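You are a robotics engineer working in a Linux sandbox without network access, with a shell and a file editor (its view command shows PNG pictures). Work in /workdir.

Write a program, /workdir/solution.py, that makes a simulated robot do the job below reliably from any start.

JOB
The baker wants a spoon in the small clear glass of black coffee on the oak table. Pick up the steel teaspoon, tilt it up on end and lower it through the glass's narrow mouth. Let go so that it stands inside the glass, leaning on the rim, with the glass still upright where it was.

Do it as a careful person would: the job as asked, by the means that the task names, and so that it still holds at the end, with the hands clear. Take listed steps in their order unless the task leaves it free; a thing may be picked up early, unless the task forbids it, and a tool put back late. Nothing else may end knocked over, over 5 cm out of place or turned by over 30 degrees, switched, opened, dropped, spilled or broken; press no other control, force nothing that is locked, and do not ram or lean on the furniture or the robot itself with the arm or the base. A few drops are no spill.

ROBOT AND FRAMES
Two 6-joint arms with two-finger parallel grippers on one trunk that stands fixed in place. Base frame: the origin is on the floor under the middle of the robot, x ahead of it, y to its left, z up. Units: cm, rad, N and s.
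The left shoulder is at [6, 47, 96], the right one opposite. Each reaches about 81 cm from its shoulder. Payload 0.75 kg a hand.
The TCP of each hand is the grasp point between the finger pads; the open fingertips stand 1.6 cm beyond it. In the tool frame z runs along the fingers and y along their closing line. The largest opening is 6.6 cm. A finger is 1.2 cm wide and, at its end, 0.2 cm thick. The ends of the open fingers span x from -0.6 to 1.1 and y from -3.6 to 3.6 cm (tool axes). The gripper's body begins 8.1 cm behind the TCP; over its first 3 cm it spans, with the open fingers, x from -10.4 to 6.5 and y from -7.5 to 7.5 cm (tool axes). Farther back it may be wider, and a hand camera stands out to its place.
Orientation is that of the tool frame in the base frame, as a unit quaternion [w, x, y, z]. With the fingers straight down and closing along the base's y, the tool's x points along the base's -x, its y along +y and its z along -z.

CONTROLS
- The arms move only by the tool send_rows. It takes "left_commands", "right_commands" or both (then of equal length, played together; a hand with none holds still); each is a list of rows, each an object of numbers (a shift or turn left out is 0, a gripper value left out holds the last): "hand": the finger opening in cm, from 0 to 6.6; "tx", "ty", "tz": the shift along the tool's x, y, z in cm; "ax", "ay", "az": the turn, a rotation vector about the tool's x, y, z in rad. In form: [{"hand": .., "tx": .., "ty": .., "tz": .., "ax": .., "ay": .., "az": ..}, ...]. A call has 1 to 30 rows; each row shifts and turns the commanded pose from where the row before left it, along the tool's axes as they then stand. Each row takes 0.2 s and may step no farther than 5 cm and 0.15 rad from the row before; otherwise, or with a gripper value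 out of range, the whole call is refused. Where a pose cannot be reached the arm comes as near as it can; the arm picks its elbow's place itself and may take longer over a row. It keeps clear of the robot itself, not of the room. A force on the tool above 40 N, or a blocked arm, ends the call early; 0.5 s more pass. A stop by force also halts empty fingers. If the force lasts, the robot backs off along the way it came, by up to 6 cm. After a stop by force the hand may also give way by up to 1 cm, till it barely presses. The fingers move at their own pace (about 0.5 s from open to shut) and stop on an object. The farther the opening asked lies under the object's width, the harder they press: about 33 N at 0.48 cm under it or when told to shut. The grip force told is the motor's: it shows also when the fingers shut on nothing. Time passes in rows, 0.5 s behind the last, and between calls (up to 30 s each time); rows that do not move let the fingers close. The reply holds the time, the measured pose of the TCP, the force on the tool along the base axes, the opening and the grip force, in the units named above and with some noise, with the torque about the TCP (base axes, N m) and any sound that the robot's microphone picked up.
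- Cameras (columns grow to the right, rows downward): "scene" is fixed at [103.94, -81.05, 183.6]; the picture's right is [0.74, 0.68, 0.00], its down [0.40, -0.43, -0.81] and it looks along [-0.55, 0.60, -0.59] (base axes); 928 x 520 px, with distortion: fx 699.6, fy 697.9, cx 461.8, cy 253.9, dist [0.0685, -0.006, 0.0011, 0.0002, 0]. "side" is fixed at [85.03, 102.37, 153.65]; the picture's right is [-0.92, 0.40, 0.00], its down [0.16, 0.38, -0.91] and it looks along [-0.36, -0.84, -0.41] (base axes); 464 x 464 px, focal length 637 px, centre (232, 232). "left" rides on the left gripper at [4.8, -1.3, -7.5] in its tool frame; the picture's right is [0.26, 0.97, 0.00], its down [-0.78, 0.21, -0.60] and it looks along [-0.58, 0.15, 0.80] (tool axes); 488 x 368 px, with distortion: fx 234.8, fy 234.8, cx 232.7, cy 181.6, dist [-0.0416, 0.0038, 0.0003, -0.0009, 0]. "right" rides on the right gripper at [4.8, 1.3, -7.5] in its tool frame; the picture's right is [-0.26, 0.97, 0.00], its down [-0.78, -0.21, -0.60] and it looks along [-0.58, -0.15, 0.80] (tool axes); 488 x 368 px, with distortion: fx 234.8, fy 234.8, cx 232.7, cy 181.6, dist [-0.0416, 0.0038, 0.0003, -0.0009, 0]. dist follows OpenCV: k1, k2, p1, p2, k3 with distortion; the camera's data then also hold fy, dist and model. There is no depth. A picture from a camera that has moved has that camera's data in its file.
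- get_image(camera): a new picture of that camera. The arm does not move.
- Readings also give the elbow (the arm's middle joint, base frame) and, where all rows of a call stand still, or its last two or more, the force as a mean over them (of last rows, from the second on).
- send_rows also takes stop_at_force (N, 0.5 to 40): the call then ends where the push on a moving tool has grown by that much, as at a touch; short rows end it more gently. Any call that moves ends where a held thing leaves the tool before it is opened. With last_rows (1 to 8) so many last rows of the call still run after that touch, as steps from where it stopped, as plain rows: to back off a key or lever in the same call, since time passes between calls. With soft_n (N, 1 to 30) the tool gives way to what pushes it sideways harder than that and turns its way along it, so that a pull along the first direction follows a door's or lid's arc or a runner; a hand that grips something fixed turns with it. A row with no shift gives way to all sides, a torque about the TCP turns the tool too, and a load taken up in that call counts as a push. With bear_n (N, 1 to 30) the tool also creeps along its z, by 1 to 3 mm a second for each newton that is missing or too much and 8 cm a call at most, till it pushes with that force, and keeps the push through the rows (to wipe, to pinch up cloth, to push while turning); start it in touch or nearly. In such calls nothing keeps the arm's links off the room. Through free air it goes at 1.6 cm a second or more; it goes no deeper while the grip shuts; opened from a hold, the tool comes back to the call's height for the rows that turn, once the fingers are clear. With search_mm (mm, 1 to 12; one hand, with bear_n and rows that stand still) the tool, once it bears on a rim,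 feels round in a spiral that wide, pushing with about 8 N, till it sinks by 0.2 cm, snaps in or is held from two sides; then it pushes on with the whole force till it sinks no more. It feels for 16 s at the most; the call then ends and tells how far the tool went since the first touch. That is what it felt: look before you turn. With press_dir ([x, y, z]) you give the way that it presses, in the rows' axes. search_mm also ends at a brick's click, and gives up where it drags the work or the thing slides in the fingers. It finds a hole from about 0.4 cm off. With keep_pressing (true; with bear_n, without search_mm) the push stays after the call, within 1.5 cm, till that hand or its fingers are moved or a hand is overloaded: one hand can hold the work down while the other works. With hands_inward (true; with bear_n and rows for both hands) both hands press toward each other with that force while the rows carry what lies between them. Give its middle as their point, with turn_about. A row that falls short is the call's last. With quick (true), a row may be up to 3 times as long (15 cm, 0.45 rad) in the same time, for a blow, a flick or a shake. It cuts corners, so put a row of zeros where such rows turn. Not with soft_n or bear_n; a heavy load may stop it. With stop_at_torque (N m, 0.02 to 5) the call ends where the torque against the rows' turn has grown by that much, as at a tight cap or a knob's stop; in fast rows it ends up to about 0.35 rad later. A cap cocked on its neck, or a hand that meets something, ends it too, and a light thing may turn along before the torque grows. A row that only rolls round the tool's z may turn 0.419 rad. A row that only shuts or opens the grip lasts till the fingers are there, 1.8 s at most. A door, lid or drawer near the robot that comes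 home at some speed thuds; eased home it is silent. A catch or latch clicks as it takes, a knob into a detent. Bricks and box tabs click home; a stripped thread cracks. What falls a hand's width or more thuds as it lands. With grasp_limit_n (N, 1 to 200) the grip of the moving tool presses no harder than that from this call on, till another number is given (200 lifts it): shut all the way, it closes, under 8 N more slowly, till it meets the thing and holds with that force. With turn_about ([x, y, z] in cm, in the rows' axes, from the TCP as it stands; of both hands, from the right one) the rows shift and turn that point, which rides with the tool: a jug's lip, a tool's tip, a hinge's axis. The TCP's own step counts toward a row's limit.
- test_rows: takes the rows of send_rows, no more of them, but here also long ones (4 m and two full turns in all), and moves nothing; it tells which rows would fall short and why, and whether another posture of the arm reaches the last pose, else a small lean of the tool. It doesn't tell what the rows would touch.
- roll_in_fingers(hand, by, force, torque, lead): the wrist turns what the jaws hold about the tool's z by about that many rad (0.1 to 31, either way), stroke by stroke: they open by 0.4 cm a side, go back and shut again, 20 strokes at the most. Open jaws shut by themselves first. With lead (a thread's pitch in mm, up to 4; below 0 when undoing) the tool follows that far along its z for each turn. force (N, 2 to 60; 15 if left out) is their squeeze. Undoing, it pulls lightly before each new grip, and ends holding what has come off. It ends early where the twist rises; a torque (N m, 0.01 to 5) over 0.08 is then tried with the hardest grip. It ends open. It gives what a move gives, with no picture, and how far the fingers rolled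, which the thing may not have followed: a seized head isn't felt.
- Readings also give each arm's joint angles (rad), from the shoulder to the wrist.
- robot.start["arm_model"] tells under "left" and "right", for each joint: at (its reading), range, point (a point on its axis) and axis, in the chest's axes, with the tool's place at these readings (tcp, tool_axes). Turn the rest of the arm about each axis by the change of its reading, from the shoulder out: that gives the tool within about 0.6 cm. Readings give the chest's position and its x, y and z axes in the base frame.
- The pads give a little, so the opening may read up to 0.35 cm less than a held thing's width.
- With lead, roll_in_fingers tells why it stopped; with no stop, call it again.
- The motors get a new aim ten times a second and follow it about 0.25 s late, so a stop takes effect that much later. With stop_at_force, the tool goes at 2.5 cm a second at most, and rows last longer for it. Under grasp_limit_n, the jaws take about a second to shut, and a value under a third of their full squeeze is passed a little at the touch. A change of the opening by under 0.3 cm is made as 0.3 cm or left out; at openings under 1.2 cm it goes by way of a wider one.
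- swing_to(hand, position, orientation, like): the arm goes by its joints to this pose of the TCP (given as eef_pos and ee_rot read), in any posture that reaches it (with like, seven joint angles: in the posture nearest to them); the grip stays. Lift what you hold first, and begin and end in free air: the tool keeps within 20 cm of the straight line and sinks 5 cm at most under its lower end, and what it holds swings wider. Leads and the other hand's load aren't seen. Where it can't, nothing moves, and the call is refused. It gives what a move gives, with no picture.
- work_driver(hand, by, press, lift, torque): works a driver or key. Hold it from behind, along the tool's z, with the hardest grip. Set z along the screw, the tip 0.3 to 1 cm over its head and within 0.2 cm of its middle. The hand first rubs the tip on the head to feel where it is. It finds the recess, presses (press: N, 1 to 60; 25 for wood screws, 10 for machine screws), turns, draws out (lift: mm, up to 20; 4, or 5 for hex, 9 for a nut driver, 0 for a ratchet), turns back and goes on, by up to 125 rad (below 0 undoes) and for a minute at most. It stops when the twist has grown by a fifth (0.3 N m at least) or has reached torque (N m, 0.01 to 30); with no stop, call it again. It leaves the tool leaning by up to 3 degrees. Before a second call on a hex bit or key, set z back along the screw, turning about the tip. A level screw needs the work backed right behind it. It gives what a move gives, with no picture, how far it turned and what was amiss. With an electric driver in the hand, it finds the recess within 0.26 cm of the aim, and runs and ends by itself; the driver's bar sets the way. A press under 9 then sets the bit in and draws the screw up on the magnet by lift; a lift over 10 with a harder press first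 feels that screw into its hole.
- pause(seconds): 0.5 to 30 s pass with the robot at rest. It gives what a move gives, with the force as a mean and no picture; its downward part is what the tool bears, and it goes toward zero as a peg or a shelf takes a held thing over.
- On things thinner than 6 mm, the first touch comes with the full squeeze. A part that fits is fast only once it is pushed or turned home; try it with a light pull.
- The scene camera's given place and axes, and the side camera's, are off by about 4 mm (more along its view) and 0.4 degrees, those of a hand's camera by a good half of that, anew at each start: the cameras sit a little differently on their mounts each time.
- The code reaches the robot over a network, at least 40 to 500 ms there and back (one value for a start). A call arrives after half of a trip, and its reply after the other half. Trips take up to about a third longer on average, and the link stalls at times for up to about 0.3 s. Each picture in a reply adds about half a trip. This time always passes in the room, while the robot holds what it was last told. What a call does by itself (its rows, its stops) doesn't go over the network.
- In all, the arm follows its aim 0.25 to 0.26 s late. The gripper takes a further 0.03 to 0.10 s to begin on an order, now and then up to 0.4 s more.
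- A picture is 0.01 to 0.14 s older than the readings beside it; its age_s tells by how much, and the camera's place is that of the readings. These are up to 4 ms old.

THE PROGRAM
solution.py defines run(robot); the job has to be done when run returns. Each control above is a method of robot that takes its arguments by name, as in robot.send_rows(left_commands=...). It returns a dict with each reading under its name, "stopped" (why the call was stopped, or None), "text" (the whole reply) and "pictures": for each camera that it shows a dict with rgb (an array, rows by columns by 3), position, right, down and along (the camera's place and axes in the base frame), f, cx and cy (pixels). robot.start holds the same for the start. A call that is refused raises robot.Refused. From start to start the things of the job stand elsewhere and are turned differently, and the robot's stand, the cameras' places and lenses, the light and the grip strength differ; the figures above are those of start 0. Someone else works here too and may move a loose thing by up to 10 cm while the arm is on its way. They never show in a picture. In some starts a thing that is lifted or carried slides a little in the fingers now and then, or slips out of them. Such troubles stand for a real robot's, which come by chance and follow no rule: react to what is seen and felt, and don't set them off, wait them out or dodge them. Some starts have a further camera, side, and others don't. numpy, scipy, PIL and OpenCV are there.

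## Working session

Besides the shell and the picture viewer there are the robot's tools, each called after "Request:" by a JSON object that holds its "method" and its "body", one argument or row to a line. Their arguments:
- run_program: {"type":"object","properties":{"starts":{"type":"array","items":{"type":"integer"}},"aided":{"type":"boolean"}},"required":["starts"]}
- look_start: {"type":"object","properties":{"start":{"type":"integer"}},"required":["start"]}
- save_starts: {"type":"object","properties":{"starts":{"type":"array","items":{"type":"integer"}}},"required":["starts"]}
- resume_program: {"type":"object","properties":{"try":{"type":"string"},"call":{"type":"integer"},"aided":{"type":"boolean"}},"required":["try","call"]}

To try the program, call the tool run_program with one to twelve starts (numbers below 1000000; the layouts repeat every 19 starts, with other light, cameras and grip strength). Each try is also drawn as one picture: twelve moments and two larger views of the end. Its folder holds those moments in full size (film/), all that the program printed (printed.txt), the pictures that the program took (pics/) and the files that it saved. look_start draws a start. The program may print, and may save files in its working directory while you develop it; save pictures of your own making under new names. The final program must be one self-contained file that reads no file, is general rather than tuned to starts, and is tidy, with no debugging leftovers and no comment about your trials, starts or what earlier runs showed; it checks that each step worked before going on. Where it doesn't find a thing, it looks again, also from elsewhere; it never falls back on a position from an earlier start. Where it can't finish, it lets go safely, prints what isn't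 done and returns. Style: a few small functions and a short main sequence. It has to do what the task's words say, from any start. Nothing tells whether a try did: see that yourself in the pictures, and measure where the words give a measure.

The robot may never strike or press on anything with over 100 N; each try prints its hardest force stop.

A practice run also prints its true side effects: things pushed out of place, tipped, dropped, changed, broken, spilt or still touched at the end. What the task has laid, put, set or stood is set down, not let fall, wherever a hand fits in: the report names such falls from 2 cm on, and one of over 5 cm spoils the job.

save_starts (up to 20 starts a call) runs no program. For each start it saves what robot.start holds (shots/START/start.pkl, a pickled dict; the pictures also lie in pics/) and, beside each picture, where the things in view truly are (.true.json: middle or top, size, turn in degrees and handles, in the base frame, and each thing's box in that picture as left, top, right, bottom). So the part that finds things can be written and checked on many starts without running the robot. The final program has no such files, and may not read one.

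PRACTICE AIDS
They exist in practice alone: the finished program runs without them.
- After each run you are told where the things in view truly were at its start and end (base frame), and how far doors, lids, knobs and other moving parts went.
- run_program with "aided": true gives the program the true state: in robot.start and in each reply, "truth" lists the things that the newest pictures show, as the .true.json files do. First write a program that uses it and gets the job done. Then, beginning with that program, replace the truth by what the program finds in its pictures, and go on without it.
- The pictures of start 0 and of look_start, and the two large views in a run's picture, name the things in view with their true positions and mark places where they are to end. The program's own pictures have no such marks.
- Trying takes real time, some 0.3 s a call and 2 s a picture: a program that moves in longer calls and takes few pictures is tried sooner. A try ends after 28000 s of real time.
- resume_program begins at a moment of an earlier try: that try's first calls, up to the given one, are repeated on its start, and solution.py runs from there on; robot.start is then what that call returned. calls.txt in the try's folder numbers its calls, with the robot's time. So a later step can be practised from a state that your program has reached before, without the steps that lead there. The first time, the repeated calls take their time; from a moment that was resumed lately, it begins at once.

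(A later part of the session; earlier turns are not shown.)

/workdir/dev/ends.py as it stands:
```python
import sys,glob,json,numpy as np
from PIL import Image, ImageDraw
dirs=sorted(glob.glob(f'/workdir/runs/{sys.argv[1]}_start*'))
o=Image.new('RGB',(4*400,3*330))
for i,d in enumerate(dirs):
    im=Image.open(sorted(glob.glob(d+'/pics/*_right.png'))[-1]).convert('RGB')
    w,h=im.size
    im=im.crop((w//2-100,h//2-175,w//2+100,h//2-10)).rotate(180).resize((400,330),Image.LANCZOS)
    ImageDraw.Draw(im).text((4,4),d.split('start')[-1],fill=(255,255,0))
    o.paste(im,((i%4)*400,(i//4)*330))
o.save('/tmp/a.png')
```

View /tmp/a.png

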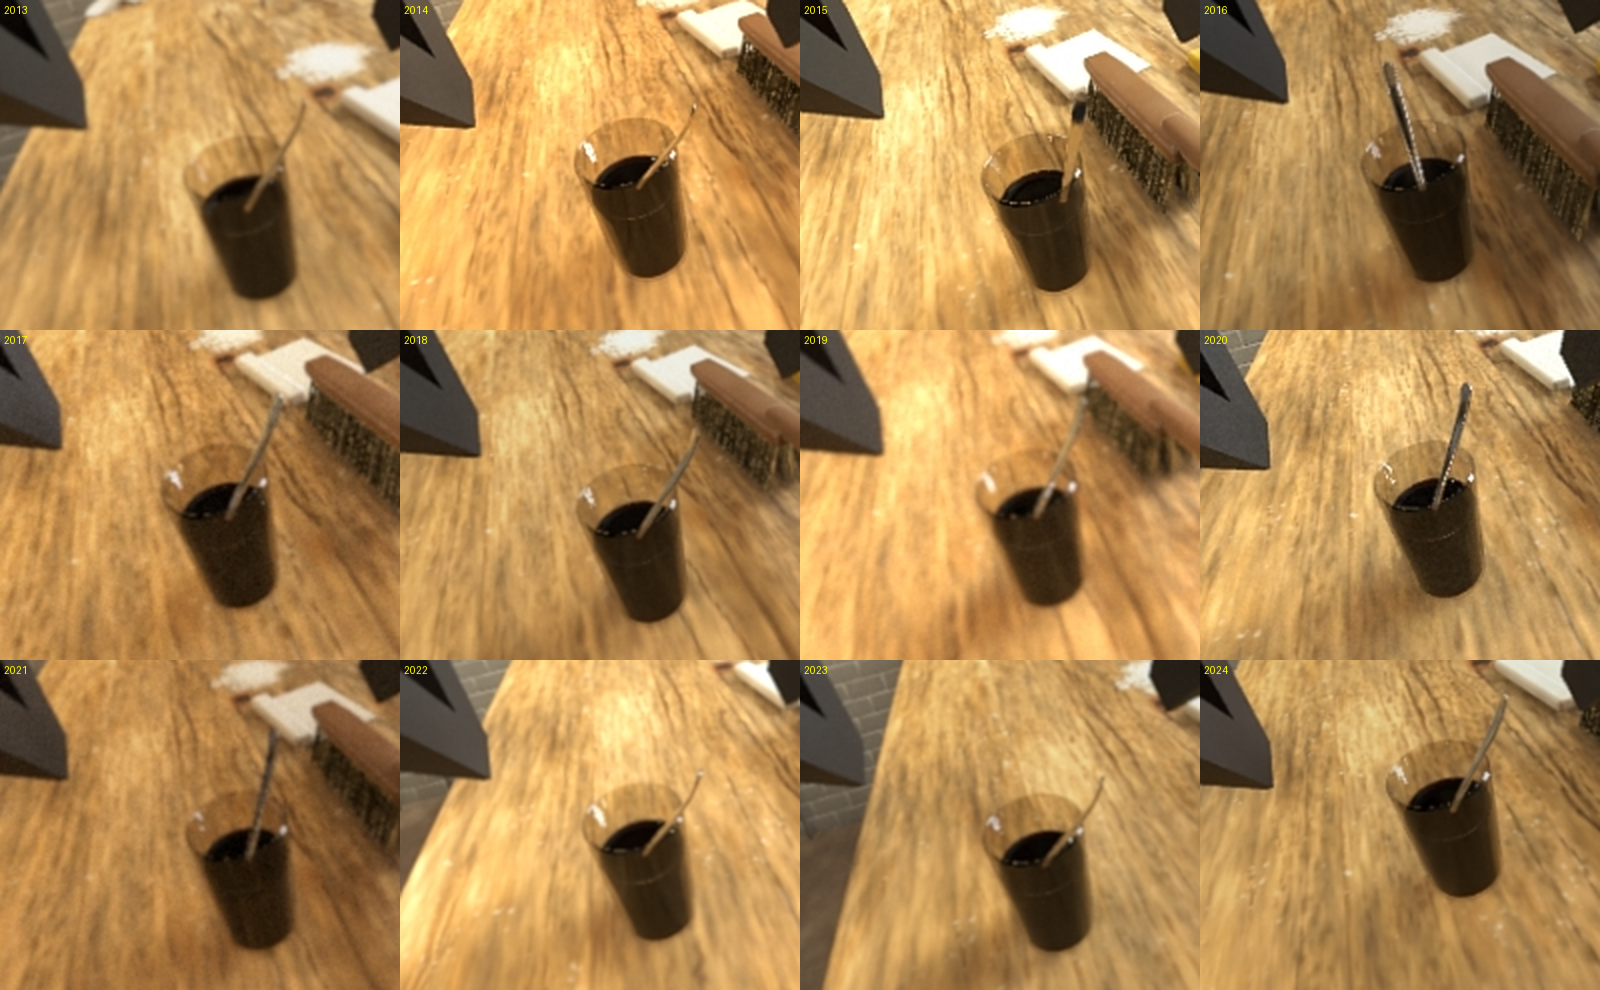

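Request:
{"method": "run_program", "body": {
  "starts": [3008,3009,3010,3011,3012,3013,3014,3015,3016,3017,3018,3019],
  "aided": false
}}

```text
start 3008: the program ran to its end; ended at 185 s after 100 calls; force stops 0; side effects: none; picture: runs/031_start3008/film.png
truly, at the start (base frame, cm): teaspoon middle [56.3, 22.1, 90.7], turned -30.0 degrees; coffee glass middle [49.4, 1.7, 94.3], turned 97.0 degrees
truly, at the end (base frame, cm): teaspoon middle [50.8, 1.4, 96.4], turned 166.0 degrees; coffee glass middle [49.4, 1.7, 94.3], turned 97.0 degrees
truly, parts that move: probe thermometer button slides from 0 (shut) to 4 (open) mm: -0 at the start, -0 to -0 on the way, -0 at the end
Setback: the spoon is not where it was.
Setback: the spoon slipped out of the fingers.
The spoon stands in the glass.

start 3009: the program ran to its end; ended at 99 s after 63 calls; force stops 0; side effects: none; picture: runs/031_start3009/film.png
truly, at the start (base frame, cm): teaspoon middle [62.4, 20.2, 90.7], turned -59.0 degrees; coffee glass middle [56.4, -0.1, 94.3], turned 40.0 degrees
truly, at the end (base frame, cm): teaspoon middle [57.5, -1.0, 96.4], turned 149.0 degrees; coffee glass middle [56.4, -0.1, 94.3], turned 40.0 degrees
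truly, parts that move: probe thermometer button slides from 0 (shut) to 4 (open) mm: -0 at the start, -0 to -0 on the way, -0 at the end
The spoon stands in the glass.

start 3010: the program ran to its end; ended at 146 s after 85 calls; force stops 0; side effects: none; picture: runs/031_start3010/film.png
truly, at the start (base frame, cm): teaspoon middle [57.6, 12.7, 90.7], turned 134.0 degrees; coffee glass middle [44.9, 0.5, 94.3], turned 106.0 degrees
truly, at the end (base frame, cm): teaspoon middle [44.7, -1.0, 96.4], turned 88.0 degrees; coffee glass middle [44.9, 0.5, 94.3], turned 106.0 degrees
truly, parts that move: probe thermometer button slides from 0 (shut) to 4 (open) mm: -0 at the start, -0 to -0 on the way, -0 at the end
The spoon stands in the glass.

start 3011: the program ran to its end; ended at 181 s after 104 calls; force stops 0; side effects: none; picture: runs/031_start3011/film.png
truly, at the start (base frame, cm): teaspoon middle [61.6, 15.1, 90.7], turned -31.0 degrees; coffee glass middle [54.0, 2.8, 94.3], turned 12.0 degrees
truly, at the end (base frame, cm): teaspoon middle [55.4, 2.4, 96.4], turned 155.0 degrees; coffee glass middle [54.0, 2.8, 94.3], turned 12.0 degrees
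truly, parts that move: probe thermometer button slides from 0 (shut) to 4 (open) mm: -0 at the start, -0 to -0 on the way, -0 at the end
Setback: the spoon is not where it was.
The spoon stands in the glass.

start 3012: the program ran to its end; ended at 173 s after 113 calls; force stops 0; side effects: none; picture: runs/031_start3012/film.png
truly, at the start (base frame, cm): teaspoon middle [55.7, 19.7, 90.7], turned 85.0 degrees; coffee glass middle [57.1, 0.4, 94.3], turned -124.0 degrees
truly, at the end (base frame, cm): teaspoon middle [57.7, -0.9, 96.5], turned 121.0 degrees; coffee glass middle [57.1, 0.4, 94.3], turned -124.0 degrees
truly, parts that move: probe thermometer button slides from 0 (shut) to 4 (open) mm: -0 at the start, -0 to -0 on the way, -0 at the end
Setback: the spoon is not where it was.
The spoon stands in the glass.

start 3013: the program ran to its end; ended at 139 s after 73 calls; force stops 0; side effects: none; picture: runs/031_start3013/film.png
truly, at the start (base frame, cm): teaspoon middle [55.7, 23.2, 90.7], turned -37.0 degrees; coffee glass middle [57.5, 4.2, 94.3], turned -107.0 degrees
truly, at the end (base frame, cm): teaspoon middle [57.7, 2.7, 96.5], turned 102.0 degrees; coffee glass middle [57.5, 4.2, 94.3], turned -107.0 degrees
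truly, parts that move: probe thermometer button slides from 0 (shut) to 4 (open) mm: -0 at the start, -0 to -0 on the way, -0 at the end
Setback: the spoon is not where it was.
The spoon stands in the glass.

start 3014: the program ran to its end; ended at 207 s after 118 calls; force stops 0; side effects: none; picture: runs/031_start3014/film.png
truly, at the start (base frame, cm): teaspoon middle [59.6, 16.5, 90.7], turned -146.0 degrees; coffee glass middle [49.9, -0.9, 94.3], turned 15.0 degrees
truly, at the end (base frame, cm): teaspoon middle [48.9, -2.1, 96.4], turned 49.0 degrees; coffee glass middle [49.9, -0.9, 94.3], turned 15.0 degrees
truly, parts that move: probe thermometer button slides from 0 (shut) to 4 (open) mm: -0 at the start, -0 to -0 on the way, -0 at the end
Setback: the spoon is not where it was.
The spoon stands in the glass.

start 3015: the program ran to its end; ended at 200 s after 107 calls; force stops 0; side effects: none; picture: runs/031_start3015/film.png
truly, at the start (base frame, cm): teaspoon middle [59.3, 21.0, 90.7], turned 161.0 degrees; coffee glass middle [49.4, 6.5, 94.3], turned 128.0 degrees
truly, at the end (base frame, cm): teaspoon middle [51.5, 6.7, 97.1], turned 168.0 degrees; coffee glass middle [49.4, 6.5, 94.3], turned 128.0 degrees
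truly, parts that move: probe thermometer button slides from 0 (shut) to 4 (open) mm: -0 at the start, -0 to -0 on the way, -0 at the end
Setback: the spoon slipped out of the fingers.
The spoon stands in the glass.

start 3016: the program ran to its end; ended at 155 s after 78 calls; force stops 0; side effects: none; picture: runs/031_start3016/film.png
truly, at the start (base frame, cm): teaspoon middle [50.2, 9.9, 90.7], turned -141.0 degrees; coffee glass middle [55.1, -6.0, 94.3], turned -153.0 degrees
truly, at the end (base frame, cm): teaspoon middle [56.1, -7.2, 96.4], turned 123.0 degrees; coffee glass middle [55.1, -6.0, 94.3], turned -153.0 degrees
truly, parts that move: probe thermometer button slides from 0 (shut) to 4 (open) mm: -0 at the start, -0 to -0 on the way, -0 at the end
The spoon stands in the glass.

start 3017: the program ran to its end; ended at 104 s after 57 calls; force stops 0; side effects: none; picture: runs/031_start3017/film.png
truly, at the start (base frame, cm): teaspoon middle [62.8, 20.2, 90.7], turned -47.0 degrees; coffee glass middle [47.3, 4.2, 94.3], turned 159.0 degrees
truly, at the end (base frame, cm): teaspoon middle [48.7, 3.7, 96.4], turned 164.0 degrees; coffee glass middle [47.3, 4.2, 94.3], turned 160.0 degrees
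truly, parts that move: probe thermometer button slides from 0 (shut) to 4 (open) mm: -0 at the start, -0 to -0 on the way, -0 at the end
The spoon stands in the glass.

start 3018: the program ran to its end; ended at 91 s after 58 calls; force stops 0; side effects: none; picture: runs/031_start3018/film.png
truly, at the start (base frame, cm): teaspoon middle [47.6, 20.2, 90.7], turned -32.0 degrees; coffee glass middle [62.3, 6.2, 94.3], turned 160.0 degrees
truly, at the end (base frame, cm): teaspoon middle [63.7, 5.7, 96.4], turned 165.0 degrees; coffee glass middle [62.3, 6.2, 94.3], turned 160.0 degrees
truly, parts that move: probe thermometer button slides from 0 (shut) to 4 (open) mm: -0 at the start, -0 to -0 on the way, -0 at the end
The spoon stands in the glass.

start 3019: the program ran to its end; ended at 130 s after 84 calls; force stops 0; side effects: none; picture: runs/031_start3019/film.png
truly, at the start (base frame, cm): teaspoon middle [59.0, 23.2, 90.7], turned 110.0 degrees; coffee glass middle [56.5, -1.2, 94.3], turned -131.0 degrees
truly, at the end (base frame, cm): teaspoon middle [56.8, -2.6, 96.4], turned 111.0 degrees; coffee glass middle [56.5, -1.2, 94.3], turned -131.0 degrees
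truly, parts that move: probe thermometer button slides from 0 (shut) to 4 (open) mm: -0 at the start, -0 to -0 on the way, -0 at the end
The spoon stands in the glass.
```

```bash
cd /workdir && python dev/ends.py 031; for k in "slipped" "not where it was" "was stopped" "Not done"; do echo "$k: $(grep -l "$k" runs/0{25,30,31}_start*/printed.txt | wc -l)"; done; md5sum solution.py runs/031_start3019/solution.py runs/025_start1001/solution.py
```

```text
slipped: 6
not where it was: 10
was stopped: 1
Not done: 0
f267eeed5c3a3661a151c06d0704ee71  solution.py
f267eeed5c3a3661a151c06d0704ee71  runs/031_start3019/solution.py
f267eeed5c3a3661a151c06d0704ee71  runs/025_start1001/solution.py
```

View /tmp/a.png

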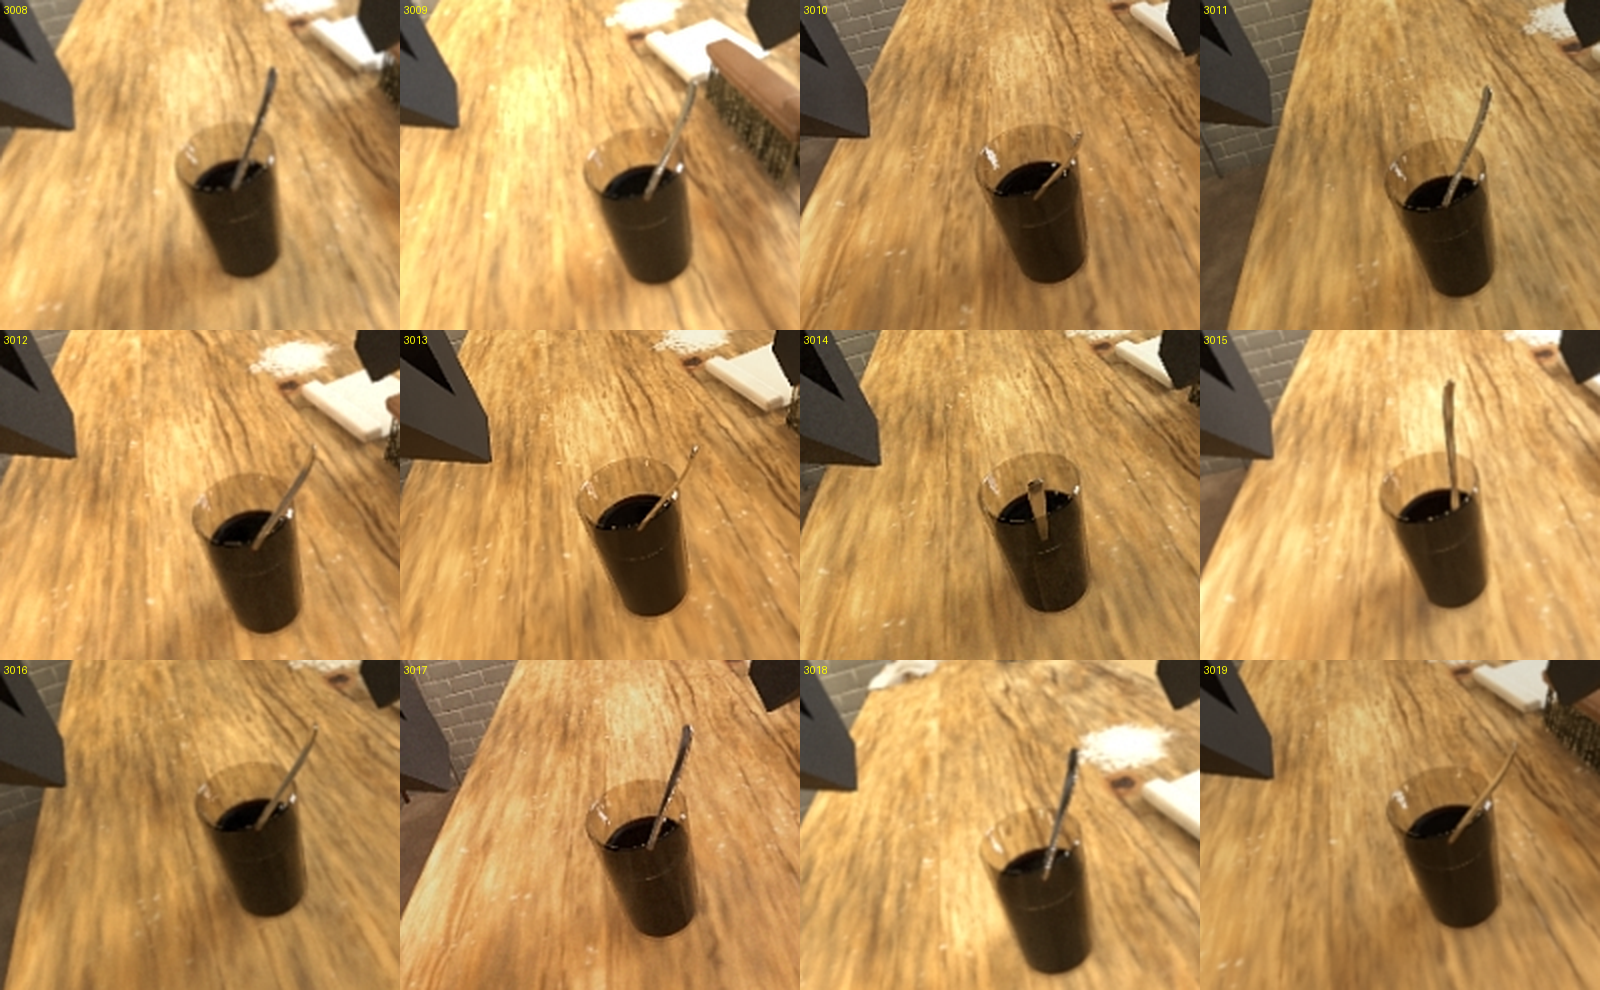

